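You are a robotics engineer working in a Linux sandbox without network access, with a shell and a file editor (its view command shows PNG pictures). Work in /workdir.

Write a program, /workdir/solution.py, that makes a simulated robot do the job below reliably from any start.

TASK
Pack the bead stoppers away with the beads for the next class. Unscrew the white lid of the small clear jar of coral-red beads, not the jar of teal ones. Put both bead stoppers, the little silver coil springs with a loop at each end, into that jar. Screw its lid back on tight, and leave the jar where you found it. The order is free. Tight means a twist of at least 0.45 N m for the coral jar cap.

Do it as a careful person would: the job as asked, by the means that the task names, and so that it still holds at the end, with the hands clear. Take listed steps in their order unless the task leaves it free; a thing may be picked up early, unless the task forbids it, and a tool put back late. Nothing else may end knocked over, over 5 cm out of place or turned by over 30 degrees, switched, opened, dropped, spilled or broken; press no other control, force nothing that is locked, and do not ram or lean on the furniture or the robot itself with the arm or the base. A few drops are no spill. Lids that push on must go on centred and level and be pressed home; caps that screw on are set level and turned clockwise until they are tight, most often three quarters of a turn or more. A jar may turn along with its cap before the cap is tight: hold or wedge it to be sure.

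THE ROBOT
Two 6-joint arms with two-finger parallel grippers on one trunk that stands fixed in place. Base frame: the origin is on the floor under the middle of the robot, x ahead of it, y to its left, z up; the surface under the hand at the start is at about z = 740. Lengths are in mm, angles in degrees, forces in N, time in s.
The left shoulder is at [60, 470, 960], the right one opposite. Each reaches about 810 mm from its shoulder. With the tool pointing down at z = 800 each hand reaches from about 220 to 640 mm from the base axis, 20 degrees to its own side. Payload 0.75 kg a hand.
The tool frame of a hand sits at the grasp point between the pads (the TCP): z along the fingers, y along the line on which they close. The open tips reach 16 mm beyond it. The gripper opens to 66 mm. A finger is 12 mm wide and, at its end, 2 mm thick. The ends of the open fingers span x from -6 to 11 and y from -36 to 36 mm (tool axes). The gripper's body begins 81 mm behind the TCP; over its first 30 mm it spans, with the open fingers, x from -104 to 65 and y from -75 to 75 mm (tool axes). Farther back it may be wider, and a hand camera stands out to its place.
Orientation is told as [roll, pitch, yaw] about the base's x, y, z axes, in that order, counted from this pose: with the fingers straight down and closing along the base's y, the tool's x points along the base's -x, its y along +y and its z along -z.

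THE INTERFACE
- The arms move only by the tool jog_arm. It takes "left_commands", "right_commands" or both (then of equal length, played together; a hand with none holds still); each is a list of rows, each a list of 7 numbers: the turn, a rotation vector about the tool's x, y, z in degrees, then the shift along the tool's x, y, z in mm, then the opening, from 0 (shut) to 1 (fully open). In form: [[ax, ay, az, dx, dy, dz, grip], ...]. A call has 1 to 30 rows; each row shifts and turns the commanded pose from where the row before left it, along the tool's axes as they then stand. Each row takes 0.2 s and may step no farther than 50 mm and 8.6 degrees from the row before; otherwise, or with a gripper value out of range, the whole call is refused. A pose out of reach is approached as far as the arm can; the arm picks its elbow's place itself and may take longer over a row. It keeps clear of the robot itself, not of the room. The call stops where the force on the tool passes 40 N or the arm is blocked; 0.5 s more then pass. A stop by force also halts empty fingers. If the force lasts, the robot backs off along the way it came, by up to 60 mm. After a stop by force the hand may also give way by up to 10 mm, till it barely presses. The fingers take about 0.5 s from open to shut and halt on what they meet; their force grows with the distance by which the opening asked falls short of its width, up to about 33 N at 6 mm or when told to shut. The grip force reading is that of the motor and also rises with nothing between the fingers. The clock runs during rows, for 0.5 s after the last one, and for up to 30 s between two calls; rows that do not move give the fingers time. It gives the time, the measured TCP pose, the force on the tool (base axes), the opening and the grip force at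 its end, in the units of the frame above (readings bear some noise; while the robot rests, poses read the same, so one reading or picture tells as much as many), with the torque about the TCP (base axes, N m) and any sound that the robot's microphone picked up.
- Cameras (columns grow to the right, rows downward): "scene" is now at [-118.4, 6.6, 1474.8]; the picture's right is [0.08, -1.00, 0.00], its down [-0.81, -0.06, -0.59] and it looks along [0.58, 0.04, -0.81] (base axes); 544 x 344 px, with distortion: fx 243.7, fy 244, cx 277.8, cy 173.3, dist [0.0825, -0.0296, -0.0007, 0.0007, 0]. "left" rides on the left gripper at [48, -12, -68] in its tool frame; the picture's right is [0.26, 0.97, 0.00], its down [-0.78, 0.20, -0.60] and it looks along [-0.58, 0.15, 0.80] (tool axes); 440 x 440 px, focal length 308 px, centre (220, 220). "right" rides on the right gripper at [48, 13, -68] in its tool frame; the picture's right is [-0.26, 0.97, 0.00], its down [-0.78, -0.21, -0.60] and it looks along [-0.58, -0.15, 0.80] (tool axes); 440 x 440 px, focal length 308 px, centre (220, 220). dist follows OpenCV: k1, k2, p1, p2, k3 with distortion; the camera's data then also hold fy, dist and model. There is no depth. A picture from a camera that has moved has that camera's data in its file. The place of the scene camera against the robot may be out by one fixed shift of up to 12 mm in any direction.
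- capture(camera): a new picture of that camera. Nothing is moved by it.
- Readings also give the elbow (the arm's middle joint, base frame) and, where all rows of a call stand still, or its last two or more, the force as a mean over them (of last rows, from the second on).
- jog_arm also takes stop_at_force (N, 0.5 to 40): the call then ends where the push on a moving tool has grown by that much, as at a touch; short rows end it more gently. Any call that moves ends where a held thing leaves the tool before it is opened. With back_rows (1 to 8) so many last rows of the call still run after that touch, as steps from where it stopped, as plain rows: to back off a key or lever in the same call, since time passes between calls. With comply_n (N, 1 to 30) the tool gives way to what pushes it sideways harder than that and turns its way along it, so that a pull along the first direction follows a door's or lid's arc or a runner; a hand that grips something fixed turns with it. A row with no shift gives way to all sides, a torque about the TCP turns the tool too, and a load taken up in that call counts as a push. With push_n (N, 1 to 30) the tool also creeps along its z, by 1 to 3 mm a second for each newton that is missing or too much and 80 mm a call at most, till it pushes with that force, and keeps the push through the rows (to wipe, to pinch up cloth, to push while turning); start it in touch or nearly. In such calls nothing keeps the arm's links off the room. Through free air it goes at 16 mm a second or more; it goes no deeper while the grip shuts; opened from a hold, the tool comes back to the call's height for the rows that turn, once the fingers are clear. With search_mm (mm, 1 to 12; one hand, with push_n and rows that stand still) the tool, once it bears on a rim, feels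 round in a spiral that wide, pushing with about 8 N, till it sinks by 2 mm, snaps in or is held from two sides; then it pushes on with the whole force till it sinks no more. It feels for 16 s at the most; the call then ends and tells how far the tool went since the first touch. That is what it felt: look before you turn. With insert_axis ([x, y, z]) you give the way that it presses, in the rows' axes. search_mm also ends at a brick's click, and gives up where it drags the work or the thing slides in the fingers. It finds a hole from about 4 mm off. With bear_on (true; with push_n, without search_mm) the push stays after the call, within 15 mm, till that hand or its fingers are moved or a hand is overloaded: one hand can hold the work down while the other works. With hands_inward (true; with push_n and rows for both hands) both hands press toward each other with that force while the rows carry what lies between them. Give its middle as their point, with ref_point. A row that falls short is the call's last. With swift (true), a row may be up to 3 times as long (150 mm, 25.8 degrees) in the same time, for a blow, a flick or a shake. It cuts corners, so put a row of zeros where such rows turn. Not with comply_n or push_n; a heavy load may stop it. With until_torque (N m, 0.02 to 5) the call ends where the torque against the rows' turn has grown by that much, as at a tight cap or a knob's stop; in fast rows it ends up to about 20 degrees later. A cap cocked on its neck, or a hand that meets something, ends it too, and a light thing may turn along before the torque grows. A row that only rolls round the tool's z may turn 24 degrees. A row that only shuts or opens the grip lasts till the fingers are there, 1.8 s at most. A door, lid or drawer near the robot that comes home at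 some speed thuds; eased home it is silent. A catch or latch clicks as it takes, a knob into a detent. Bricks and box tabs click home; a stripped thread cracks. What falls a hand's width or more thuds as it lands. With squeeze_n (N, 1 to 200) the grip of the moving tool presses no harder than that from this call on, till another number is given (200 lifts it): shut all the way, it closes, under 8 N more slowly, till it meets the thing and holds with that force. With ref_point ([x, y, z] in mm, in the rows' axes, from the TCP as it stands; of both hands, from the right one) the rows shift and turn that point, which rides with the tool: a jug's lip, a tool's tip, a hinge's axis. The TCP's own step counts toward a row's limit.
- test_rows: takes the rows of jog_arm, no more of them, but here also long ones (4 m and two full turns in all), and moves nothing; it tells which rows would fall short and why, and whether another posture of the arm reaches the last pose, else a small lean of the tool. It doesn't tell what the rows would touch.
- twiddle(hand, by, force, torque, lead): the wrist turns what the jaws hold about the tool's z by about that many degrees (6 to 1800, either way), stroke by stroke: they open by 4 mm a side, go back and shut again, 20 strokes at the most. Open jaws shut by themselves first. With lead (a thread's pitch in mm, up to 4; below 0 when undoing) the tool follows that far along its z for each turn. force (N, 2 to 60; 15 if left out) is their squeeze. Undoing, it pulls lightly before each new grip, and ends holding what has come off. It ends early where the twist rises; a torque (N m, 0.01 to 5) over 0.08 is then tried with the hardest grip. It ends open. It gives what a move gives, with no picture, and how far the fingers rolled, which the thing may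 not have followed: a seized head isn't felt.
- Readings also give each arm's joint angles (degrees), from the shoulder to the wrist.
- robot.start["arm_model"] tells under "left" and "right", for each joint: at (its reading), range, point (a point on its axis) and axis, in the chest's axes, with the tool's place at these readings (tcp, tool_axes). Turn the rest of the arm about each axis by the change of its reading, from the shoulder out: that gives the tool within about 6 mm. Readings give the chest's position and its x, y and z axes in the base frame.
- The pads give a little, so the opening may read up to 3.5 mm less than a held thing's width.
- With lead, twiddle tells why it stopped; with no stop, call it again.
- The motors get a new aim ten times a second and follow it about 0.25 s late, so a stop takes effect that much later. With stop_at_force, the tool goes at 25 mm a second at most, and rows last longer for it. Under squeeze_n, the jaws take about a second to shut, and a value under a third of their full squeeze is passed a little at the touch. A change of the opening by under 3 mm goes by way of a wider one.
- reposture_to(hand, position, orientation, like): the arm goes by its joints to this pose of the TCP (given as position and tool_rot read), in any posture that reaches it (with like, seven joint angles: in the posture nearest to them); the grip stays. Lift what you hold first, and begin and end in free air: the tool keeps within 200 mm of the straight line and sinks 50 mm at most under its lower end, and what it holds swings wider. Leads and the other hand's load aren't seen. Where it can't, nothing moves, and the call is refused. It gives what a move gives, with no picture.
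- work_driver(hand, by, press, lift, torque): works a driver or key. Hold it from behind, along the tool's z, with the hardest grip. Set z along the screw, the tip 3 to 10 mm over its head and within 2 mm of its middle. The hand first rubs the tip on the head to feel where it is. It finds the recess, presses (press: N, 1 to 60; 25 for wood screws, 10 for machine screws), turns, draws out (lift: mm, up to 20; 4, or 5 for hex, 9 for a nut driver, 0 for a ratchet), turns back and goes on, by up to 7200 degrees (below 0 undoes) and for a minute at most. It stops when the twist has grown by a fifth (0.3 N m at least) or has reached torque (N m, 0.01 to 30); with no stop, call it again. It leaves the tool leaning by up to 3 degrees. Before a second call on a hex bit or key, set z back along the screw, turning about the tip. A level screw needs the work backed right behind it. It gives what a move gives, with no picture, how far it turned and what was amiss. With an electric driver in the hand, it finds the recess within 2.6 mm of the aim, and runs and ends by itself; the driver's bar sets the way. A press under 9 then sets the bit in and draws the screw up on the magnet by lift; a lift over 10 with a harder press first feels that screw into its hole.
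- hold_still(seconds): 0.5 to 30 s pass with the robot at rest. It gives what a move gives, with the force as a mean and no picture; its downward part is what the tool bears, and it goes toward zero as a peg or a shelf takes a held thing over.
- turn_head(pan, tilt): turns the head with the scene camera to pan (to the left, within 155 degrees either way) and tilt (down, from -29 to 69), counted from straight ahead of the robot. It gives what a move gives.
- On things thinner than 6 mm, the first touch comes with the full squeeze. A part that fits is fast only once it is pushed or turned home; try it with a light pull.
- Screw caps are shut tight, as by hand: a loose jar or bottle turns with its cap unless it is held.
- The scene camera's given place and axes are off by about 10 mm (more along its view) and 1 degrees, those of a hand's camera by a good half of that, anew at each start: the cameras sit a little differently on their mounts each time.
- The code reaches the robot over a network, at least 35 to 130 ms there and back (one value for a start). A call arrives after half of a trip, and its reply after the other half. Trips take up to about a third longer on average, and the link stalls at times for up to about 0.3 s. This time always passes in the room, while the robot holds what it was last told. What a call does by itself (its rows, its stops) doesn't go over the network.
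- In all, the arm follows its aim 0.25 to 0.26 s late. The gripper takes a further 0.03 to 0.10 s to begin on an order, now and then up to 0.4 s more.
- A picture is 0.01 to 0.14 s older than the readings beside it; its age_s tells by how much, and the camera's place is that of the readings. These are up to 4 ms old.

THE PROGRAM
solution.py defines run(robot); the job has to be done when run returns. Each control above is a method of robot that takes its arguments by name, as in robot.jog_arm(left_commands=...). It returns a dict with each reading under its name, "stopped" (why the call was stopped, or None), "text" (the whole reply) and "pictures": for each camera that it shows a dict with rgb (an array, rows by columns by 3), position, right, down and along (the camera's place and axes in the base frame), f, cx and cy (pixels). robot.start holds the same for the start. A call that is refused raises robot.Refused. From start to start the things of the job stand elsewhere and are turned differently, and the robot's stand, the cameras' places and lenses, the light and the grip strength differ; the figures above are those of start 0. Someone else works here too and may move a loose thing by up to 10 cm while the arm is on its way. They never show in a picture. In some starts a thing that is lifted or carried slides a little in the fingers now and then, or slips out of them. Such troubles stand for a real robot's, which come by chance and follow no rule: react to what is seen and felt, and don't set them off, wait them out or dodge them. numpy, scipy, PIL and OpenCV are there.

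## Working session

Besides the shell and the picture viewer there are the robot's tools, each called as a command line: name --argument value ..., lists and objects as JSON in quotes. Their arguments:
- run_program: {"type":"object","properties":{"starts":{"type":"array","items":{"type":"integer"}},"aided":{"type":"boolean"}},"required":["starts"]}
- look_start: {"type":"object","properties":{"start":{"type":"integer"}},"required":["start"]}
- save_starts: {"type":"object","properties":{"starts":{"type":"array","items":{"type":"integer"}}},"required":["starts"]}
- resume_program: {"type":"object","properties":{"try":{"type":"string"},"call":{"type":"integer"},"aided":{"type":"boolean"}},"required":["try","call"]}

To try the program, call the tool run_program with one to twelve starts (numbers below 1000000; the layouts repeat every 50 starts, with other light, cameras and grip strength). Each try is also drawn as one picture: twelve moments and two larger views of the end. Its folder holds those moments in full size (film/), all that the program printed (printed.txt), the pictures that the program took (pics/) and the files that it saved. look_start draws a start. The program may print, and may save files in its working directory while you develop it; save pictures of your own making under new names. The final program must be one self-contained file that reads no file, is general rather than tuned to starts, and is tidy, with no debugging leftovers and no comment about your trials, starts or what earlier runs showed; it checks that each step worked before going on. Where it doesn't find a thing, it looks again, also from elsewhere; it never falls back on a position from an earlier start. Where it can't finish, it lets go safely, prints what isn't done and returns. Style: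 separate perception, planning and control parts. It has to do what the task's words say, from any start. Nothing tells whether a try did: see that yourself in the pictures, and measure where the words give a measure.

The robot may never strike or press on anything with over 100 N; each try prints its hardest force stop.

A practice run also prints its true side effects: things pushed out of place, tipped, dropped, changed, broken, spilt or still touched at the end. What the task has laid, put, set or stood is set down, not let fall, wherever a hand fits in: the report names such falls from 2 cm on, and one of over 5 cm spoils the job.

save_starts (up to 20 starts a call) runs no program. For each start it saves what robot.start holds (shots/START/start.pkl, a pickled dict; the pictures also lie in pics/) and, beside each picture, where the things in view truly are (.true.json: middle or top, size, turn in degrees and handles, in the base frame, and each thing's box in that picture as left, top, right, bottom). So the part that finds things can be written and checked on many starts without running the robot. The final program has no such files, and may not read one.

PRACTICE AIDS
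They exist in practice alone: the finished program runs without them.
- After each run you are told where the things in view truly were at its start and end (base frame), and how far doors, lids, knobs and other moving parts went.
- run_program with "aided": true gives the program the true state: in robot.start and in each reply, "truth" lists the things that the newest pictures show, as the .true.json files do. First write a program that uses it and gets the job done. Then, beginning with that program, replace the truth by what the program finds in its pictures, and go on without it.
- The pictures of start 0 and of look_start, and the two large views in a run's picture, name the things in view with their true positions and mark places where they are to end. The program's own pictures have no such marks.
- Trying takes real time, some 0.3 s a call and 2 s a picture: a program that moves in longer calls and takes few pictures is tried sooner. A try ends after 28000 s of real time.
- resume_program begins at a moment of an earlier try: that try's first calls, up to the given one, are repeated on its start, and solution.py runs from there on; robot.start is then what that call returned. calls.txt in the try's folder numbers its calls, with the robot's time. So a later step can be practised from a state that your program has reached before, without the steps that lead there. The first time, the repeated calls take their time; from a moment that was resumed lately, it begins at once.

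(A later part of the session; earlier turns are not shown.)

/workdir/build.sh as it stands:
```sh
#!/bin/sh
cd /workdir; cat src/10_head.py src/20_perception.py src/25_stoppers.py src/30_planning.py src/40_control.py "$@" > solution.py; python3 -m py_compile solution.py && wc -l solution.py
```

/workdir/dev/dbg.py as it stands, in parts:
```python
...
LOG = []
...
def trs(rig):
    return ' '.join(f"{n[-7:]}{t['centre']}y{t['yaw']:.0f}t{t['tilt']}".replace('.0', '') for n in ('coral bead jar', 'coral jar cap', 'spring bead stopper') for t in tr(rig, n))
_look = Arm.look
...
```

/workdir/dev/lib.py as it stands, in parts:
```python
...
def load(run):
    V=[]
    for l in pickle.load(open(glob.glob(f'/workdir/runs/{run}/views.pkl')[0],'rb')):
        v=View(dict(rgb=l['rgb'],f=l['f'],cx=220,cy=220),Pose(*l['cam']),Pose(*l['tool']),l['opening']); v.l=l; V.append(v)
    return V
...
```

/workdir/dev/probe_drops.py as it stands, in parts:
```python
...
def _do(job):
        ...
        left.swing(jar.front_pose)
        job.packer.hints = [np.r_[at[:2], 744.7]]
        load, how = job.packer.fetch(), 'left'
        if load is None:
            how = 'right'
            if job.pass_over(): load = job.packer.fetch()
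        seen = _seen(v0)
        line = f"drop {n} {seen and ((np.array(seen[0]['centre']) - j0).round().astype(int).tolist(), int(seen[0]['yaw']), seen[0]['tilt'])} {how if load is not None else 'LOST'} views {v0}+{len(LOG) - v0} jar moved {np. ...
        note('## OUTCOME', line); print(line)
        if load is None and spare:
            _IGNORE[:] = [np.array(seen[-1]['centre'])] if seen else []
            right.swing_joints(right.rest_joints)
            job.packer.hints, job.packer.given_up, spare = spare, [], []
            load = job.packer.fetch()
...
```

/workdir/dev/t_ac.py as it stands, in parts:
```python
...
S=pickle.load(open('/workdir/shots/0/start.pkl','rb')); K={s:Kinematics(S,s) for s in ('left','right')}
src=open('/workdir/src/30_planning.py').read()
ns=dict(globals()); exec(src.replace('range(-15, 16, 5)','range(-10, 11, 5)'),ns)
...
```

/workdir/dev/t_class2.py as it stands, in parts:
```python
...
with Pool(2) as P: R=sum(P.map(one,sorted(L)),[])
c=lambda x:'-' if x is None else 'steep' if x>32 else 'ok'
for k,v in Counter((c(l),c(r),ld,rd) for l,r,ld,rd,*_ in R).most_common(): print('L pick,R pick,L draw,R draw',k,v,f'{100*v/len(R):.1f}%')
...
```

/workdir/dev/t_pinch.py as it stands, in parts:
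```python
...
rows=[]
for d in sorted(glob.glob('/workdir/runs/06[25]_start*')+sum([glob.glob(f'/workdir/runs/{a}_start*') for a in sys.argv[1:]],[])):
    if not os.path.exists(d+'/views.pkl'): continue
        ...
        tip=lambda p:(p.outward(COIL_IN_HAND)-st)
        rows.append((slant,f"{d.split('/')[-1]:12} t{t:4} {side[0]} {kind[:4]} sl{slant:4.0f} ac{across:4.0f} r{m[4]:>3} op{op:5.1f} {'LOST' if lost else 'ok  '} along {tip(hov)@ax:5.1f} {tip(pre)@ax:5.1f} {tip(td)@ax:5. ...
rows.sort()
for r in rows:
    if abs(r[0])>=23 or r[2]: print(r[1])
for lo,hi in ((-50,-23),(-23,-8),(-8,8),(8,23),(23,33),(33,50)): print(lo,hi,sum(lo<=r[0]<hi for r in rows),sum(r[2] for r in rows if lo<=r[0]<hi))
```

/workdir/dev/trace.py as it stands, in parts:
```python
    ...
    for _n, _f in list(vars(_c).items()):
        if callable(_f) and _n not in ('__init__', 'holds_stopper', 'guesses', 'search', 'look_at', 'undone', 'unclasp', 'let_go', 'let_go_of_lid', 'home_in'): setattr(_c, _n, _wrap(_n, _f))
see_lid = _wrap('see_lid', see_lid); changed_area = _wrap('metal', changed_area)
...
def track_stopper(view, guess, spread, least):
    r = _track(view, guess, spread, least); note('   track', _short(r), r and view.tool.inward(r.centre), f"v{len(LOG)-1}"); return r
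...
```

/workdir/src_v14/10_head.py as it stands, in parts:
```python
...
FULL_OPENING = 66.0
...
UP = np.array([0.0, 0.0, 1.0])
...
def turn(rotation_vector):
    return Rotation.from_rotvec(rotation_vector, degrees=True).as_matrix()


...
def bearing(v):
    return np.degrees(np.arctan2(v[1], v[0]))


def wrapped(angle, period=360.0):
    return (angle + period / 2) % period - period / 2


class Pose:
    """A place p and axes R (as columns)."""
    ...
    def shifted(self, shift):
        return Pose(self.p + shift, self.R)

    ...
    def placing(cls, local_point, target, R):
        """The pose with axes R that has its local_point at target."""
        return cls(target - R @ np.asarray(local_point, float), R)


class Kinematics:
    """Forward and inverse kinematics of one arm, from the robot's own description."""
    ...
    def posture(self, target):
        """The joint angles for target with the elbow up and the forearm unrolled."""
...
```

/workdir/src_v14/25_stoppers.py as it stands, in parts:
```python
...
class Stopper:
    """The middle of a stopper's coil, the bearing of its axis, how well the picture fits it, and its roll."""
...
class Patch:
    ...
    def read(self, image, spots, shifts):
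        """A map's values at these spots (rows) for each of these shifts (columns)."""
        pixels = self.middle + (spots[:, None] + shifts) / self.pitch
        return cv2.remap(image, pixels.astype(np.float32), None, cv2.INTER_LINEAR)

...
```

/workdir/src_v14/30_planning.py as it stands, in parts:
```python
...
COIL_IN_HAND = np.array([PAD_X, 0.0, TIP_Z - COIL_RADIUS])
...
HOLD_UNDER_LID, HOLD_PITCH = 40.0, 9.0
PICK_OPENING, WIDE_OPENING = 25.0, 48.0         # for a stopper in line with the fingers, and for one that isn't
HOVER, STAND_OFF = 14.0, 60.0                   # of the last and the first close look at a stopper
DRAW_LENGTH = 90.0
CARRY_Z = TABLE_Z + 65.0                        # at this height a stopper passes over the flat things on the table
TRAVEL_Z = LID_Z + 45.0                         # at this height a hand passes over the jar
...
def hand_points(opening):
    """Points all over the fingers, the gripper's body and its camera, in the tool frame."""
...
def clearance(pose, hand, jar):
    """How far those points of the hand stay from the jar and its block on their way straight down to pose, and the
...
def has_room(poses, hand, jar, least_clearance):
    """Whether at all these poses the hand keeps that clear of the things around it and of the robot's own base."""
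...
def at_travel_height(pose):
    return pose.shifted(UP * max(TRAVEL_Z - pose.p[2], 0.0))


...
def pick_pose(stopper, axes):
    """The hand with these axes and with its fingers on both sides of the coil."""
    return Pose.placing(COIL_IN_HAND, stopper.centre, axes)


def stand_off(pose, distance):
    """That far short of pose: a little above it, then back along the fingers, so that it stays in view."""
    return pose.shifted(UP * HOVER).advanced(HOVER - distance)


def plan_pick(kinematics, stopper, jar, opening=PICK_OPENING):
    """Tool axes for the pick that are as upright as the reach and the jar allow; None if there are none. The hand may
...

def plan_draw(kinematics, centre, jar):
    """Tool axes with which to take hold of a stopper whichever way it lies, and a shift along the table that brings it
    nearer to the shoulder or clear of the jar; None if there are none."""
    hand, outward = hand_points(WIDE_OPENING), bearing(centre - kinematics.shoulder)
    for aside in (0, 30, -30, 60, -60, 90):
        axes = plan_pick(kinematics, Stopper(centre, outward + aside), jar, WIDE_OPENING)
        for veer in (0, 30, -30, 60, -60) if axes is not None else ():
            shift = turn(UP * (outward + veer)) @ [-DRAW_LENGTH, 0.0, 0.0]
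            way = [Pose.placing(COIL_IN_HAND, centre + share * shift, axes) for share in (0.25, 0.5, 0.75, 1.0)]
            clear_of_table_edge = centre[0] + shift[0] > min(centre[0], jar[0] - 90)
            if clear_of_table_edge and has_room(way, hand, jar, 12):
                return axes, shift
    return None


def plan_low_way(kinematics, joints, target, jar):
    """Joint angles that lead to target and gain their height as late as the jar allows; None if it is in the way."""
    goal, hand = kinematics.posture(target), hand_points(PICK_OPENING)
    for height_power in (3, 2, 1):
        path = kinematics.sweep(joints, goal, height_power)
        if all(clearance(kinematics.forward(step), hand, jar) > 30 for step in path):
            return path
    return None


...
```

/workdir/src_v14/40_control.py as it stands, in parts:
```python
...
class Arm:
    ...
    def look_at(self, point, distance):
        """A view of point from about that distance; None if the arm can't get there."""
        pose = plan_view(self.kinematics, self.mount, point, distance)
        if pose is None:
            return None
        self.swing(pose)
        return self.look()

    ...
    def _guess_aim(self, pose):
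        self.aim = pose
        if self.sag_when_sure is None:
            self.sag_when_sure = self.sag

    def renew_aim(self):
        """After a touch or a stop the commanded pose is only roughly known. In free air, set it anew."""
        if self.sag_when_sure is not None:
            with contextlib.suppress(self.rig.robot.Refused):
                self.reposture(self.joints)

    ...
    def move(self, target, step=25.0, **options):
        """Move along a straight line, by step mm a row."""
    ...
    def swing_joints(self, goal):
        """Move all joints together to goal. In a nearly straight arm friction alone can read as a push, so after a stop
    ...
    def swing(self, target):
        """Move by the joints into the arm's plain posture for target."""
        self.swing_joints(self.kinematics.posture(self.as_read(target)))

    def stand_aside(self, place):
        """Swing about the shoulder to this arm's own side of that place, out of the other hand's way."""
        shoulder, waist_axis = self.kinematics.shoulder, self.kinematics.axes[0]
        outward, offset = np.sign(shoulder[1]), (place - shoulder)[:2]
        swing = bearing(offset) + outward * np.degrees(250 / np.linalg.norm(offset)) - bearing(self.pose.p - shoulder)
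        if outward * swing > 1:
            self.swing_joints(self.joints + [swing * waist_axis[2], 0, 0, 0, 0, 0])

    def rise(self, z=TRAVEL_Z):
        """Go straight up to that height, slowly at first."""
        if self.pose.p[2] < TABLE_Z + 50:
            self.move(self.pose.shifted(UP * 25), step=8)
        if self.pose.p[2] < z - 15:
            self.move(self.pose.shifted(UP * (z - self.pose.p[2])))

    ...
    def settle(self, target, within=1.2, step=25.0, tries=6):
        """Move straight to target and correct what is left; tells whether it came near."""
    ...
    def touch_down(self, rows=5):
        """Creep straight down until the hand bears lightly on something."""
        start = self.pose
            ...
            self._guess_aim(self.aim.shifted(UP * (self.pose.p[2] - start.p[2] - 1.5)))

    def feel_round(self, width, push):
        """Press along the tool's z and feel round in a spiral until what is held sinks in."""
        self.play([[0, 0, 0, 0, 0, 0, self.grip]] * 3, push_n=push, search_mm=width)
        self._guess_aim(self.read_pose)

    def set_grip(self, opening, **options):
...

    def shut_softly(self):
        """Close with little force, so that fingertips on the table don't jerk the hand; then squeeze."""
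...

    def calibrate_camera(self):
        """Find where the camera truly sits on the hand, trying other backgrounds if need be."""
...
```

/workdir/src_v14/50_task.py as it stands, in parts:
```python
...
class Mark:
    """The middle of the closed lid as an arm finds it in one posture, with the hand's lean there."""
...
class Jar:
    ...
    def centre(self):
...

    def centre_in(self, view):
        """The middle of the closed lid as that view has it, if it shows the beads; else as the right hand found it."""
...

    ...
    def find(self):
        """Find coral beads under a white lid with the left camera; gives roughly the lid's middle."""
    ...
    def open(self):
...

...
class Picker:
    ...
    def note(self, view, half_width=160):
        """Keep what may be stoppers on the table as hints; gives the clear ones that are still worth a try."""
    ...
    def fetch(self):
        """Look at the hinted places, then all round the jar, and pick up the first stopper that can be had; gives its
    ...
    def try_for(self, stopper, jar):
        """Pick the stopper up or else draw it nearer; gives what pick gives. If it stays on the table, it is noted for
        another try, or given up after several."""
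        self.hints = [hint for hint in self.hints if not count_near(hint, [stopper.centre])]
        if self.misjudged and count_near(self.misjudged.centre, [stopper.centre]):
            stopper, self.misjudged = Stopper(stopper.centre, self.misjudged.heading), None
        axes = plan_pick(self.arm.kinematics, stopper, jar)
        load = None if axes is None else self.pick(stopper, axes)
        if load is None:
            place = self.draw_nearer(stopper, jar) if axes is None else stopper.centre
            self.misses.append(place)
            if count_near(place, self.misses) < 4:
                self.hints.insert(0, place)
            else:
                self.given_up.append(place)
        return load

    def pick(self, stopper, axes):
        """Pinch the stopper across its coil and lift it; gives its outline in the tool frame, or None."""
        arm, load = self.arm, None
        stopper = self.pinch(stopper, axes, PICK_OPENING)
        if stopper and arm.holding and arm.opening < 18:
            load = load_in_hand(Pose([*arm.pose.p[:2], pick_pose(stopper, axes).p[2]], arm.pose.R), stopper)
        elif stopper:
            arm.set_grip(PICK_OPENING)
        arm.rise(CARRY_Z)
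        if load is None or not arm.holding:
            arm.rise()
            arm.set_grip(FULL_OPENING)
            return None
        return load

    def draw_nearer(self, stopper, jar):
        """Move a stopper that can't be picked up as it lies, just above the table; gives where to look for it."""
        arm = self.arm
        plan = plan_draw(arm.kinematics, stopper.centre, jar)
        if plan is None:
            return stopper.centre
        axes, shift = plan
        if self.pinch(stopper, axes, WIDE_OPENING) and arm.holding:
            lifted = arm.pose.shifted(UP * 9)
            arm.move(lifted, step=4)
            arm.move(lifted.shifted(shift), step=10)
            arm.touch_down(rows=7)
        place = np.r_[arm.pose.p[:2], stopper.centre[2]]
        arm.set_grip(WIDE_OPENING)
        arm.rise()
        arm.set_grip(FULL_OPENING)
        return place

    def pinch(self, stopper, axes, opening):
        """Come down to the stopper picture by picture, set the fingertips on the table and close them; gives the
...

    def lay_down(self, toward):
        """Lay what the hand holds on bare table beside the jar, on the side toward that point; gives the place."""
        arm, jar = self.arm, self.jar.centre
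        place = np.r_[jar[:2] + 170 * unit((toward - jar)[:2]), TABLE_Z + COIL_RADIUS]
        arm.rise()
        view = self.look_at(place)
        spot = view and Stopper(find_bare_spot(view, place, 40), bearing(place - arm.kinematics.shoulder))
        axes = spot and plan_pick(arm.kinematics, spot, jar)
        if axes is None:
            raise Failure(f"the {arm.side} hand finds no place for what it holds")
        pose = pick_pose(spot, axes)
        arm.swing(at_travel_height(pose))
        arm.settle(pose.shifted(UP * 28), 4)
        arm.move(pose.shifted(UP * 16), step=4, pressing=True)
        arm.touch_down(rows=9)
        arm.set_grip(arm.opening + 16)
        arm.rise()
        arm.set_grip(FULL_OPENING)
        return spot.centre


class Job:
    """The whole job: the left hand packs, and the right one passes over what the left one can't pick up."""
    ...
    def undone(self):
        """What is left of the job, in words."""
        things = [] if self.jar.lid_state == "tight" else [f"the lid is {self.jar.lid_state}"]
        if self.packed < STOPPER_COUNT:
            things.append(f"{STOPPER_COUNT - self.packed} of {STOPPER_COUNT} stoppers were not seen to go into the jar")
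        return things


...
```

```bash
cd /workdir/dev; sed -e "s/ r{m\[4\]:>3} op/ mis{wrapped(float(m[3])-bearing(tool.R[:,0]),180):4.0f} r{m[4]:>3} op/" -e "s/if abs(r\[0\])>=23 or r\[2\]: print/if 'draw' in r[1]: print/" -e "s/06\[25\]_start/06[0-5]_start/" t_pinch.py > t_pinch2.py; python3 t_pinch2.py | cut -c1-120; grep -l "draw_nearer" ../runs/0[3-5]*/trace.txt
```

```text
062_start9   t 413 l draw sl -35 ac   5 mis  18 r 15 op  8.8 ok   along  -0.4   1.6   3.6   5.4 z  15.1  -0.6  -1.3  -2.
065_start22  t 282 l draw sl -30 ac   4 mis -78 r195 op 14.9 ok   along  -0.1   1.7   1.9   4.9 z  13.1   3.0   0.8   0.
065_start37  t 336 l draw sl -30 ac  10 mis  68 r 15 op 25.1 LOST along   0.7   2.0   2.4   5.5 z  14.0   2.7  -0.9  -2.
065_start15  t 273 l draw sl  15 ac -10 mis  63 r 15 op 15.8 ok   along   0.8  -1.2  -1.7  -4.3 z  13.0   2.6   2.2   0.
065_start9   t 536 l draw sl  20 ac -10 mis -75 r 15 op  0.2 LOST along  -0.3  -1.5  -3.3  -3.5 z  13.3   3.0   3.1   0.
065_start4   t 354 l draw sl  25 ac   0 mis  87 r 15 op  0.1 LOST along  -0.0  -1.0  -1.4  -3.8 z  15.3   0.8  -2.0  -2.
065_start4   t 397 l draw sl  30 ac  -0 mis -47 r 15 op 14.3 ok   along   0.3   0.9  -0.5  -2.4 z  13.7  -0.6  -2.1  -2.
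062_start37  t 252 l draw sl  35 ac  -0 mis -68 r 15 op  0.0 LOST along  -0.3  -1.6  -3.6  -3.7 z   4.6  -0.3  -0.1  -0.
065_start31  t 262 l draw sl  40 ac  -0 mis -64 r 15 op  0.2 LOST along  -0.7  -1.2  -2.4  -4.3 z  14.6   4.0   0.8   0.
065_start37  t 284 l draw sl  40 ac  -5 mis -88 r 15 op 24.1 LOST along  -0.6  -2.2  -3.0  -3.7 z  13.5   3.9   2.5   1.
065_start37  t 562 l draw sl  40 ac  -1 mis -36 r 15 op 14.2 ok   along  -0.2  -1.5  -1.6  -3.4 z  13.2   2.6  -0.1  -0.
065_start4   t 268 l draw sl  40 ac   0 mis -56 r242 op 28.1 ok   along   0.5  -0.0  -1.6  -3.8 z  13.8   0.8  -2.6  -2.
-50 -23 29 9
-23 -8 2 0
-8 8 63 1
8 23 31 1
23 33 18 1
33 50 19 7
../runs/030_start70/trace.txt
../runs/030_start81/trace.txt
../runs/030_start82/trace.txt
../runs/048_start93/trace.txt
../runs/054_start214/trace.txt
../runs/054_start235/trace.txt
../runs/054_start264/trace.txt
../runs/054_start285/trace.txt
```

```bash
cd /workdir/dev; sed -i "s|^c=lambda x:|pickle.dump(R,open('class2.pkl','wb'))\nc=lambda x:|" t_class2.py; python3 t_class2.py >/dev/null; cat > t_rake.py <<'E'
from lib import *
import re
from multiprocessing import Pool
from collections import Counter
L=pickle.load(open('layouts.pkl','rb'))
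S=pickle.load(open('/workdir/shots/0/start.pkl','rb')); K={s:Kinematics(S,s) for s in ('left','right')}
land=[]
for f in sorted(glob.glob('/workdir/runs/06[0-5]_start*/trace.txt')):
    n=int(f.split('_start')[1].split('/')[0])%50
    for m in re.finditer(r'OUTCOME drop \d \(\[(.*?)\]',open(f).read()):
        p=np.array(m[1].split(','),float)
        if p[2]>-100: land.append((n,p))
A=[(np.array(L[land[i//4][0]][0]),r) for i,r in enumerate(pickle.load(open('class.pkl','rb'))) if r[0] is None]
cases=[('drop',j,Stopper(np.r_[j[:2]+r[4],744.6],r[5]),r) for j,r in A]
cases+=[('move',np.r_[np.array(r[4])-r[5],869.5],Stopper(np.r_[r[4],744.6],r[6]),r) for r in pickle.load(open('class2.pkl','rb')) if r[0] is None]
RAKE_OPENING,RAKE_START,RAKE_LENGTH=8.0,18.0,100.0
def plan_rake(kinematics, stopper, jar):
    hand, outward = hand_points(RAKE_OPENING), bearing(stopper.centre - kinematics.shoulder)
    for veer in sorted(range(-90,91,15),key=lambda veer: abs(veer)+0.7*abs(wrapped(outward+veer+90-stopper.heading,180))):
        away = turn(UP * (outward + veer))[:, 0]
        start = Stopper(stopper.centre + RAKE_START * away, outward + veer)
        if start.centre[0]-RAKE_LENGTH*away[0] < min(stopper.centre[0], jar[0]-90): continue
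        axes = plan_pick(kinematics, start, jar, RAKE_OPENING)
        if axes is None: continue
        way=[pick_pose(start,axes).shifted(-away*RAKE_LENGTH*s) for s in (.25,.5,.75,1)]
        if has_room(way,hand,jar,12): return axes,away,veer,way[-1]
def one(c):
    kind,j,s,r=c; out=[]
    for side in ('left','right'):
        t=time.time(); p=plan_rake(K[side],s,j)
        if p: 
            q=K[side].posture(p[3]); e=Stopper(s.centre-p[1]*(RAKE_LENGTH-RAKE_START+12),bearing(p[1])+90)
            return kind,r[1] is not None,r[2] or bool(r[3]),side,p[2],int(q[4]),int(q[3]),plan_pick(K[side],e,j) is not None,time.time()-t
    return kind,r[1] is not None,r[2] or bool(r[3]),None,(s.centre-j)[:2].round().tolist()
if __name__=='__main__':
    with Pool(2) as P: R=P.map(one,cases)
    for k,v in sorted(Counter((r[0],r[1],r[2],str(r[3])) for r in R).items()): print('kind,Rpick,old draw,rake',k,v)
    G=[r for r in R if r[3]]
    print('veer',Counter(r[4] for r in G)); print('wrist',np.percentile([r[5] for r in G],[0,10,25,50]),'forearm',np.percentile([abs(r[6]) for r in G],[50,75,90,100]),'then pickable',np.mean([r[7] for r in G]),'t',np.percentile([r[8] for r in G],[50,100]))
    print([r[4] for r in R if not r[3] and not r[1]])
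E
time python3 t_rake.py
```

```text
kind,Rpick,old draw,rake ('drop', False, False, 'None') 12
kind,Rpick,old draw,rake ('drop', False, True, 'None') 16
kind,Rpick,old draw,rake ('drop', False, True, 'left') 28
kind,Rpick,old draw,rake ('drop', False, True, 'right') 3
kind,Rpick,old draw,rake ('drop', True, False, 'right') 9
kind,Rpick,old draw,rake ('drop', True, True, 'None') 1
kind,Rpick,old draw,rake ('drop', True, True, 'left') 24
kind,Rpick,old draw,rake ('move', False, False, 'None') 6
kind,Rpick,old draw,rake ('move', False, True, 'None') 4
kind,Rpick,old draw,rake ('move', False, True, 'left') 11
kind,Rpick,old draw,rake ('move', True, False, 'right') 2
kind,Rpick,old draw,rake ('move', True, True, 'left') 19
kind,Rpick,old draw,rake ('move', True, True, 'right') 3
veer Counter({0: 69, -30: 6, -15: 6, 15: 5, 60: 4, 90: 4, 30: 1, -75: 1, -60: 1, -45: 1, 75: 1})
wrist [-19.   4.   9.  15.] forearm [10.  35.5 52.2 72. ] then pickable 1.0 t [0.2 1.7]
[[-17.0, 55.0], [92.0, 51.0], [92.0, 51.0], [92.0, 51.0], [92.0, 51.0], [49.0, 16.0], [49.0, 16.0], [49.0, 16.0], [49.0, 16.0], [47.0, 76.0], [47.0, 76.0], [-2.0, 55.0], [-2.0, 55.0], [-2.0, 55.0], [-23.0, 53.0], [-27.0, 58.0], [-39.0, 50.0], [-39.0, 50.0], [-52.0, -8.0], [-52.0, -8.0], [-52.0, -8.0], [-52.0, -8.0], [-2.0, 58.0], [-2.0, 58.0], [-49.0, 25.0], [-49.0, 25.0], [-49.0, 25.0], [-49.0, 25.0], [-155.0, 318.0], [157.0, 215.0], [-186.0, 321.0], [-170.0, 318.0], [-160.0, 199.0], [-198.0, 208.0], [-206.0, 244.0], [138.0, 219.0], [152.0, 191.0], [-204.0, 245.0]]
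real	1m9.867s
user	1m52.672s
sys	0m0.271s
```

```bash
cd /workdir; python3 - <<'E'
import re
p='src/30_planning.py'; s=open(p).read()
a=s.index('def plan_draw'); b=s.index('def plan_low_way')
s=s[:a]+'''def plan_rake(kinematics, stopper, jar):
    """Tool axes and a direction in which the fingertips can push a stopper along the table: toward the shoulder or
    clear of the jar, and broadside on if possible. None if there are none."""
    def awkwardness(course):
        return abs(course - inward) + 0.7 * abs(wrapped(course + 90 - stopper.heading, 180))

    hand, inward = hand_points(RAKE_OPENING), bearing(kinematics.shoulder - stopper.centre)
    for course in sorted(inward + np.arange(-100, 101, 20), key=awkwardness):
        direction = turn(UP * course)[:, 0]
        way = stopper.centre + np.outer(np.linspace(-RAKE_RUN_UP, RAKE_LENGTH, 5), direction)
        near_table_edge = way[-1, 0] < min(stopper.centre[0], jar[0] - 90)
        if near_table_edge or np.linalg.norm((way[-1] - jar)[:2]) < 95:
            continue
        for heading in (course, inward, bearing(stopper.centre - jar)):
            axes = plan_pick(kinematics, Stopper(way[0], heading), jar, RAKE_OPENING)
            if axes is not None and has_room([Pose.placing(COIL_IN_HAND, point, axes) for point in way], hand, jar, 12):
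                return axes, direction
    return None


'''+s[b:]
s=s.replace("PICK_OPENING, WIDE_OPENING = 25.0, 48.0         # for a stopper in line with the fingers, and for one that isn't\n","PICK_OPENING, RAKE_OPENING = 25.0, 6.0\n")
s=s.replace("DRAW_LENGTH = 90.0\n","RAKE_RUN_UP, RAKE_LENGTH = 18.0, 70.0           # the fingertips' way up to a stopper's middle, and on from there\n")
open(p,'w').write(s)
p='dev/t_rake.py'; s=open(p).read()
a=s.index('RAKE_OPENING,RAKE_START'); b=s.index('def one(c)')
s=s[:a]+s[b:]
s=s.replace("q=K[side].posture(p[3]); e=Stopper(s.centre-p[1]*(RAKE_LENGTH-RAKE_START+12),bearing(p[1])+90)","q=K[side].posture(Pose.placing(COIL_IN_HAND,s.centre+p[1]*RAKE_LENGTH,p[0])); e=Stopper(s.centre+p[1]*(RAKE_LENGTH+10),bearing(p[1])+90); p=(*p,(round(wrapped(bearing(p[1])-bearing(K[side].shoulder-s.centre))),abs(round(wrapped(bearing(p[1])-bearing(p[0][:,1])-90,180)/30)*30)))")
open(p,'w').write(s)
E
cd dev; time python3 t_rake.py
```

```text
kind,Rpick,old draw,rake ('drop', False, False, 'None') 12
kind,Rpick,old draw,rake ('drop', False, True, 'None') 4
kind,Rpick,old draw,rake ('drop', False, True, 'left') 40
kind,Rpick,old draw,rake ('drop', False, True, 'right') 3
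kind,Rpick,old draw,rake ('drop', True, False, 'right') 9
kind,Rpick,old draw,rake ('drop', True, True, 'left') 25
kind,Rpick,old draw,rake ('move', False, False, 'None') 5
kind,Rpick,old draw,rake ('move', False, False, 'right') 1
kind,Rpick,old draw,rake ('move', False, True, 'None') 2
kind,Rpick,old draw,rake ('move', False, True, 'left') 12
kind,Rpick,old draw,rake ('move', False, True, 'right') 1
kind,Rpick,old draw,rake ('move', True, False, 'left') 1
kind,Rpick,old draw,rake ('move', True, False, 'right') 1
kind,Rpick,old draw,rake ('move', True, True, 'left') 22
veer Counter({(0, 0): 69, (-20, 0): 8, (-60, 60): 6, (60, 0): 4, (0, 30): 4, (-100, 60): 4, (100, 0): 4, (40, 0): 3, (20, 0): 3, (20, 30): 2, (80, 90): 2, (-80, 90): 1, (-20, 30): 1, (-80, 0): 1, (60, 60): 1, (-20, 60): 1, (-100, 90): 1})
wrist [ 1. 10. 11. 17.] forearm [13. 32. 45. 70.] then pickable 0.9826086956521739 t [0.2 5.3]
[[92.0, 51.0], [92.0, 51.0], [92.0, 51.0], [92.0, 51.0], [49.0, 16.0], [49.0, 16.0], [49.0, 16.0], [49.0, 16.0], [-52.0, -8.0], [-52.0, -8.0], [-52.0, -8.0], [-52.0, -8.0], [-49.0, 25.0], [-49.0, 25.0], [-49.0, 25.0], [-49.0, 25.0], [-155.0, 318.0], [157.0, 215.0], [-186.0, 321.0], [-170.0, 318.0], [-160.0, 199.0], [-206.0, 244.0], [-204.0, 245.0]]
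real	1m23.807s
user	2m28.146s
sys	0m0.279s
```

```bash
cd /workdir; python3 - <<'E'
p='src/40_control.py'; s=open(p).read()
s=s.replace('''    def feel_round(self''','''    def wipe(self, shift):
        """Move along the table, bearing lightly on it."""
        self.move(self.pose.shifted(shift), step=6, pressing=True, push_n=2.0, insert_axis=(-UP @ self.pose.R).tolist())
        self._guess_aim(self.read_pose)

    def feel_round(self''')
open(p,'w').write(s)
p='src/50_task.py'; s=open(p).read()
a=s.index('    def draw_nearer'); b=s.index('    def lay_down')
s=s[:a]+'''    def pinch(self, stopper, axes):
        """Come down to the stopper picture by picture, set the fingertips on the table and close them; gives the
        stopper as last seen, or None if it is gone or lies another way."""
        arm = self.arm
        self.go_over(stopper, axes)
        for look in self.CLOSE_LOOKS:
            heading, stopper = stopper.heading, self.look_closely(stopper, axes, *look)
            if stopper is None or abs(wrapped(stopper.heading - heading, 180)) > 35:
                self.misjudged = stopper
                return None
            axes = turn(UP * wrapped(stopper.heading - heading, 180)) @ axes
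            if arm.opening > PICK_OPENING + 5:
                arm.set_grip(PICK_OPENING)
        self.come_down(pick_pose(stopper, axes))
        arm.shut_softly()
        return stopper

    def rake(self, stopper, jar):
        """Push a stopper that can't be picked up as it lies along the table; gives where to look for it."""
        arm, place = self.arm, stopper.centre
        plan = plan_rake(arm.kinematics, stopper, jar)
        if plan is None:
            return place
        axes, direction = plan
        self.go_over(stopper, axes)
        stopper = self.look_closely(stopper, axes, *self.CLOSE_LOOKS[0])
        if stopper:
            arm.set_grip(RAKE_OPENING)
            self.come_down(pick_pose(stopper, axes).shifted(-RAKE_RUN_UP * direction))
            arm.wipe((RAKE_RUN_UP + RAKE_LENGTH) * direction)
            place = place + RAKE_LENGTH * direction
        arm.rise()
        arm.set_grip(FULL_OPENING)
        return place

    def go_over(self, stopper, axes):
        self.other_arm.stand_aside(stopper.centre)
        self.arm.swing(at_travel_height(stand_off(pick_pose(stopper, axes), STAND_OFF)))

    def look_closely(self, stopper, axes, distance, within, spread, least_score):
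        self.arm.settle(stand_off(pick_pose(stopper, axes), distance), within, step=max(12, distance / 3), tries=4)
        return track_stopper(self.arm.look(), stopper, spread, least_score)

    def come_down(self, pose):
        """Set the fingertips on the table at that pose."""
        self.arm.settle(stand_off(pose, HOVER), 1.4, step=8, tries=4)
        self.arm.move(pose, step=4, pressing=True)
        self.arm.touch_down()

'''+s[b:]
s=s.replace("self.pinch(stopper, axes, PICK_OPENING)","self.pinch(stopper, axes)").replace("self.draw_nearer(stopper, jar)","self.rake(stopper, jar)").replace("Pick the stopper up or else draw it nearer","Pick the stopper up or else rake it nearer")
open(p,'w').write(s)
E
sed -i "s/'home_in')/'home_in', 'go_over', 'look_closely')/" dev/trace.py
cat > dev/probe_rake.py <<'E'


def _truth_near(p):
    T = [t for t in LOG[-1]['truth'] or [] if 'stopper' in t['name']]
    return min(T, key=lambda t: np.linalg.norm((np.array(t['centre']) - p)[:2])) if T else None
def _lay(arm, spot, axes):
    arm.rise()
    pose = pick_pose(spot, axes)
    arm.swing(at_travel_height(pose)); arm.settle(pose.shifted(UP * 28), 4)
    arm.move(pose.shifted(UP * 16), step=4, pressing=True); arm.touch_down(rows=9)
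    arm.set_grip(arm.opening + 16); arm.rise(); arm.set_grip(FULL_OPENING)
def _do(job):
    left, right, jar = job.left, job.right, job.jar
    for arm in (left, right):
        arm.renew_aim(); arm.calibrate_camera()
    job.packer.note(left.look(), half_width=220)
    c = jar.find(); jar.top = Mark(right, c)
    rng = np.random.default_rng(int(c[0] * 1000))
    job.packer.fetch(); place = job.packer.lay_down(left.kinematics.shoulder + [-300, 0, 0])
    for n in range(8):
        left.swing_joints(left.rest_joints)
        job.helper.hints, job.helper.given_up = [place], []
        if job.helper.fetch() is None: print('right has nothing'); return
        view = job.helper.look_at(c * [1, 1, 0] + [0, 60, 745]); c = jar.centre_in(view); jar.top = Mark(right, c)
        for _ in range(300):
            s = Stopper(np.r_[c[:2] + [rng.uniform(-60, 100), rng.uniform(50, 170)], 744.6], rng.uniform(0, 180))
            if plan_pick(left.kinematics, s, c) is None and plan_rake(left.kinematics, s, c) is not None:
                axes = plan_pick(right.kinematics, s, c)
                if axes is not None and clearance(pick_pose(s, axes), hand_points(35), c) > 20: break
        else: print('no place'); return
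        _lay(right, s, axes); right.swing_joints(right.rest_joints)
        view = job.packer.look_at(s.centre); t0 = _truth_near(s.centre)
        found = [f for f in job.packer.note(view) if np.linalg.norm(f.centre - s.centre) < 50]
        if not found: print('not seen'); place = s.centre; continue
        j = jar.centre_in(view); plan = plan_rake(left.kinematics, found[0], j); v0 = len(LOG)
        j0 = [t['centre'] for t in LOG[-1]['truth'] if t['name'] == 'coral bead jar']
        place = job.packer.rake(found[0], j)
        view = job.packer.look_at(place); t1 = _truth_near(place)
        j1 = [t['centre'] for t in LOG[-1]['truth'] if t['name'] == 'coral bead jar']
        if plan and t1:
            d = np.array(t1['centre']) - t0['centre']; u = plan[1]
            line = f"rake {n} at {(np.array(t0['centre']) - j0[0])[:2].round()} sl {np.degrees(np.arcsin(-plan[0][2, 0])):.0f} hand {wrapped(bearing(plan[0][:, 1]) + 90 - bearing(u), 180):.0f} mis {wrapped(t0['yaw'] + 90 - bearing(u), 180):.0f} went {d @ u:.0f} side {np.cross(u, d)[2]:.0f} mis {wrapped(t1['yaw'] + 90 - bearing(u), 180):.0f} t{t1['tilt']} jar {np.linalg.norm(np.subtract(j1[0], j0[0])) if j1 else -1:.0f} v{v0}"
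        else: line = f'rake {n} no plan or not in view'
        print(line); note('## OUTCOME', line)
        if t1: place = np.array(t1['centre'], float)
Job.do = _do
E
./build.sh src/50_task.py dev/dbg.py dev/trace.py dev/probe_rake.py
```

```text
2043 solution.py
```

run_program --starts '[35,4,20]' --aided true

```text
start 35: the program ran to its end; ended at 970 s after 463 calls; force stops 0; side effects: none; picture: runs/067_start35/film.png
truly, at the start (base frame, mm): coral bead jar middle [400.0, -200.0, 836.0], turned -90.0 degrees; spring bead stopper middle [364.0, 71.0, 745.0], turned 128.0 degrees; spring bead stopper middle [457.0, -26.0, 745.0], turned 41.0 degrees; coral jar cap middle [400.0, -200.0, 869.0], turned -90.0 degrees; acrylic block middle [400.0, -200.0, 770.0], turned -90.0 degrees; silver band ring middle [550.0, 0.0, 742.0], turned -90.0 degrees; silver signet ring middle [550.0, -40.0, 744.0], turned -90.0 degrees; repair dish middle [590.0, 110.0, 752.0], turned -90.0 degrees
truly, at the end (base frame, mm): coral bead jar middle [400.0, -200.0, 836.0], turned -90.0 degrees; spring bead stopper middle [415.0, -116.0, 745.0], turned 84.0 degrees; spring bead stopper middle [354.0, -112.0, 745.0], turned 92.0 degrees; coral jar cap middle [400.0, -200.0, 869.0], turned -90.0 degrees; acrylic block middle [400.0, -200.0, 770.0], turned -90.0 degrees; silver signet ring middle [550.0, -40.0, 744.0], turned -90.0 degrees; silver band ring middle [550.0, 0.0, 742.0], turned -90.0 degrees; tool drawer middle [454.0, 42.0, 637.0], slid to 0.0 (shut 0.0, open 340.0); round resin pendant middle [580.0, -160.0, 742.0], turned -90.0 degrees; silver bangle middle [620.0, -20.0, 743.0], turned -90.0 degrees; repair dish middle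 [590.0, 110.0, 752.0], turned -90.0 degrees; oval resin pendant middle [580.0, -220.0, 742.0], turned -90.0 degrees; bead dish middle [565.0, 260.0, 757.0], turned -90.0 degrees; teal jar cap middle [650.0, 300.0, 809.0], turned -90.0 degrees
truly, parts that move: tool drawer slides from 0 (shut) to 340 (open) mm: 0 at the start, 0 to 0 on the way, 0 at the end; cleaner start key slides from 0 (shut) to 2 (open) mm: -0 at the start, -0 to -0 on the way, -0 at the end; cleaner lid turns from 0 (shut) to 100 (open) degrees: -0 at the start, -0 to -0 on the way, -0 at the end; lamp tray slides from 0 (shut) to 100 (open) mm: 0 at the start, 0 to 0 on the way, 0 at the end; lamp timer key slides from 0 (shut) to 2 (open) mm: -0 at the start, -0 to -0 on the way, -0 at the end; packing drawer slides from 0 (shut) to 340 (open) mm: 0 at the start, 0 to 0 on the way, 0 at the end
rake 0 at [ 81. 106.] sl 40 hand -60 mis -41 went 86 side 15 mis -59 t0 jar 0 v13
rake 1 at [ 55. 133.] sl 35 hand 0 mis -15 went 74 side -5 mis -25 t0 jar 0 v21
rake 2 at [ 61. 167.] sl 25 hand 0 mis 22 went 77 side 0 mis 19 t0 jar 0 v29
rake 3 at [-18. 114.] sl 35 hand 0 mis -19 went 72 side -1 mis -22 t0 jar 0 v37
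rake 4 at [ -1. 109.] sl -29 hand -0 mis 11 went 71 side 2 mis 2 t0 jar 0 v45
rake 5 at [ 50. 123.] sl 35 hand 0 mis -25 went 70 side 1 mis -27 t0 jar 0 v53
rake 6 at [-28.  77.] sl 40 hand 0 mis 17 went 66 side -25 mis 18 t0 jar 0 v61
rake 7 at [ 97. 117.] sl 40 hand -60 mis 1 went 86 side 21 mis -14 t0 jar 0 v69
Not done: the lid is untouched; 2 of 2 stoppers were not seen to go into the jar.

start 4: the program ran to its end; ended at 978 s after 465 calls; force stops 0; side effects: none; picture: runs/067_start4/film.png
truly, at the start (base frame, mm): coral bead jar middle [450.0, -150.0, 836.0], turned -90.0 degrees; spring bead stopper middle [474.0, 100.0, 745.0], turned -90.0 degrees; spring bead stopper middle [527.0, 52.0, 745.0], turned -24.0 degrees; coral jar cap middle [450.0, -150.0, 869.0], turned -90.0 degrees; acrylic block middle [450.0, -150.0, 770.0], turned -90.0 degrees; oval resin pendant middle [630.0, -170.0, 742.0], turned -90.0 degrees; round resin pendant middle [630.0, -110.0, 742.0], turned -90.0 degrees; silver band ring middle [600.0, 50.0, 742.0], turned -90.0 degrees
truly, at the end (base frame, mm): coral bead jar middle [450.0, -150.0, 836.0], turned -90.0 degrees; spring bead stopper middle [466.0, 78.0, 745.0], turned -131.0 degrees; spring bead stopper middle [458.0, 33.0, 745.0], turned -162.0 degrees; coral jar cap middle [450.0, -150.0, 869.0], turned -90.0 degrees; silver band ring middle [600.0, 50.0, 742.0], turned -90.0 degrees; acrylic block middle [450.0, -150.0, 770.0], turned -90.0 degrees; silver signet ring middle [600.0, 10.0, 744.0], turned -90.0 degrees; tool drawer middle [504.0, 92.0, 637.0], slid to 0.0 (shut 0.0, open 340.0); repair dish middle [640.0, 160.0, 752.0], turned -90.0 degrees; silver bangle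 middle [670.0, 30.0, 743.0], turned -90.0 degrees; round resin pendant middle [630.0, -110.0, 742.0], turned -90.0 degrees; bead dish middle [615.0, 310.0, 757.0], turned -90.0 degrees; oval resin pendant middle [630.0, -170.0, 742.0], turned -90.0 degrees; teal jar cap middle [700.0, 350.0, 809.0], turned -90.0 degrees; bead scale tare button middle [599.0, -565.0, 759.0], slid to -0.0 (shut 0.0, open 2.0); teal bead jar middle [700.0, 350.0, 776.0], turned -90.0 degrees
truly, parts that move: packing drawer slides from 0 (shut) to 340 (open) mm: 0 at the start, 0 to 0 on the way, 0 at the end; tool drawer slides from 0 (shut) to 340 (open) mm: 0 at the start, 0 to 0 on the way, 0 at the end; bead scale tare button slides from 0 (shut) to 2 (open) mm: -0 at the start, -0 to -0 on the way, -0 at the end; cleaner lid turns from 0 (shut) to 100 (open) degrees: -0 at the start, -0 to -0 on the way, -0 at the end; cleaner start key slides from 0 (shut) to 2 (open) mm: -0 at the start, -0 to -0 on the way, -0 at the end; lamp timer key slides from 0 (shut) to 2 (open) mm: -0 at the start, -0 to -0 on the way, -0 at the end; lamp tray slides from 0 (shut) to 100 (open) mm: 0 at the start, 0 to 0 on the way, 0 at the end
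rake 0 at [ 32. 148.] sl 25 hand 0 mis -7 went 72 side 0 mis 3 t0 jar 0 v13
rake 1 at [ 61. 164.] sl 25 hand 0 mis 2 went 75 side 3 mis 5 t0 jar 0 v21
rake 2 at [ 50. 136.] sl 30 hand 0 mis 2 went 77 side 1 mis 5 t0 jar 0 v29
rake 3 at [ 72. 113.] sl 40 hand 0 mis 18 went 73 side 1 mis 20 t0 jar 0 v37
rake 4 at [ 85. 160.] sl 35 hand 0 mis -28 went 75 side -0 mis -32 t0 jar 0 v45
rake 5 at [ 91. 125.] sl 40 hand 0 mis -57 went 76 side -0 mis -47 t0 jar 0 v53
rake 6 at [ 98. 175.] sl 35 hand 0 mis -16 went 72 side 1 mis -15 t0 jar 0 v61
rake 7 at [ 56. 126.] sl 35 hand 0 mis -14 went 74 side -3 mis -24 t0 jar 0 v69
Not done: the lid is untouched; 2 of 2 stoppers were not seen to go into the jar.

start 20: the program ran to its end; ended at 1011 s after 473 calls; force stops 0; side effects: none; picture: runs/067_start20/film.png
truly, at the start (base frame, mm): coral bead jar middle [400.0, -200.0, 836.0], turned -90.0 degrees; spring bead stopper middle [272.0, 18.0, 745.0], turned 107.0 degrees; spring bead stopper middle [430.0, -4.0, 745.0], turned -29.0 degrees; coral jar cap middle [400.0, -200.0, 869.0], turned -90.0 degrees; acrylic block middle [400.0, -200.0, 770.0], turned -90.0 degrees; silver band ring middle [550.0, 0.0, 742.0], turned -90.0 degrees; silver signet ring middle [550.0, -40.0, 744.0], turned -90.0 degrees; repair dish middle [590.0, 110.0, 752.0], turned -90.0 degrees
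truly, at the end (base frame, mm): coral bead jar middle [400.0, -200.0, 836.0], turned -90.0 degrees; spring bead stopper middle [355.0, 5.0, 745.0], turned -137.0 degrees; spring bead stopper middle [385.0, -6.0, 745.0], turned 67.0 degrees; coral jar cap middle [400.0, -200.0, 869.0], turned -90.0 degrees; acrylic block middle [400.0, -200.0, 770.0], turned -90.0 degrees; silver signet ring middle [550.0, -40.0, 744.0], turned -90.0 degrees; tool drawer middle [454.0, 42.0, 637.0], slid to 0.0 (shut 0.0, open 340.0); repair dish middle [590.0, 110.0, 752.0], turned -90.0 degrees; round resin pendant middle [580.0, -160.0, 742.0], turned -90.0 degrees; bead dish middle [565.0, 260.0, 757.0], turned -90.0 degrees; oval resin pendant middle [580.0, -220.0, 742.0], turned -90.0 degrees; teal bead jar middle [650.0, 300.0, 776.0], turned -90.0 degrees
truly, parts that move: tool drawer slides from 0 (shut) to 340 (open) mm: 0 at the start, 0 to 0 on the way, 0 at the end; cleaner start key slides from 0 (shut) to 2 (open) mm: -0 at the start, -0 to -0 on the way, -0 at the end; cleaner lid turns from 0 (shut) to 100 (open) degrees: -0 at the start, -0 to -0 on the way, -0 at the end; packing drawer slides from 0 (shut) to 340 (open) mm: 0 at the start, 0 to 0 on the way, 0 at the end; lamp timer key slides from 0 (shut) to 2 (open) mm: -0 at the start, -0 to -0 on the way, -0 at the end; bead scale tare button slides from 0 (shut) to 2 (open) mm: -0 at the start, -0 to -0 on the way, -0 at the end; lamp tray slides from 0 (shut) to 100 (open) mm: 0 at the start, 0 to 0 on the way, 0 at the end
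rake 0 at [ 41. 158.] sl 15 hand 0 mis 5 went 112 side -14 mis -65 t0 jar 0 v13
rake 1 at [-53. 109.] sl -20 hand -0 mis 4 went 72 side 2 mis 10 t0 jar 0 v21
rake 2 at [ 0. 83.] sl 40 hand 0 mis 13 went 74 side -6 mis 4 t0 jar 0 v29
not seen
rake 4 at [  2. 137.] sl 25 hand 0 mis 10 went 73 side 1 mis 7 t0 jar 0 v46
rake 5 at [57. 97.] sl 40 hand -40 mis -11 went 78 side 8 mis -21 t0 jar 0 v58
rake 6 at [ 55. 137.] sl 35 hand 0 mis 17 went 71 side 0 mis 17 t0 jar 0 v66
rake 7 at [ 24. 125.] sl 30 hand 0 mis 26 went 79 side -7 mis 33 t0 jar 0 v74
Not done: the lid is untouched; 2 of 2 stoppers were not seen to go into the jar.
```

```bash
cd /workdir; cp final_v14.py solution.py
```

```text
(no output)
```

```bash
cd /workdir; ls; ls src; wc -l src/*; md5sum solution.py final_v14.py; cat build.sh
```

```text
__pycache__
build.sh
dev
final_v10.py
final_v11.py
final_v12.py
final_v13.py
final_v14.py
final_v7.py
final_v8.py
final_v9.py
lay.py
pics
runs
shots
solution.py
src
src_v1
src_v10
src_v11
src_v12
src_v13
src_v14
src_v2
src_v3
src_v4
src_v5
src_v6
src_v7
src_v8
src_v9
start0
10_head.py
20_perception.py
25_stoppers.py
30_planning.py
40_control.py
50_task.py
  192 src/10_head.py
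  355 src/20_perception.py
  154 src/25_stoppers.py
  195 src/30_planning.py
  277 src/40_control.py
  734 src/50_task.py
 1907 total
fa7e68a6d053ed85c4fce26d81adc3e6  solution.py
fa7e68a6d053ed85c4fce26d81adc3e6  final_v14.py
#!/bin/sh
cd /workdir; cat src/10_head.py src/20_perception.py src/25_stoppers.py src/30_planning.py src/40_control.py "$@" > solution.py; python3 -m py_compile solution.py && wc -l solution.py
```

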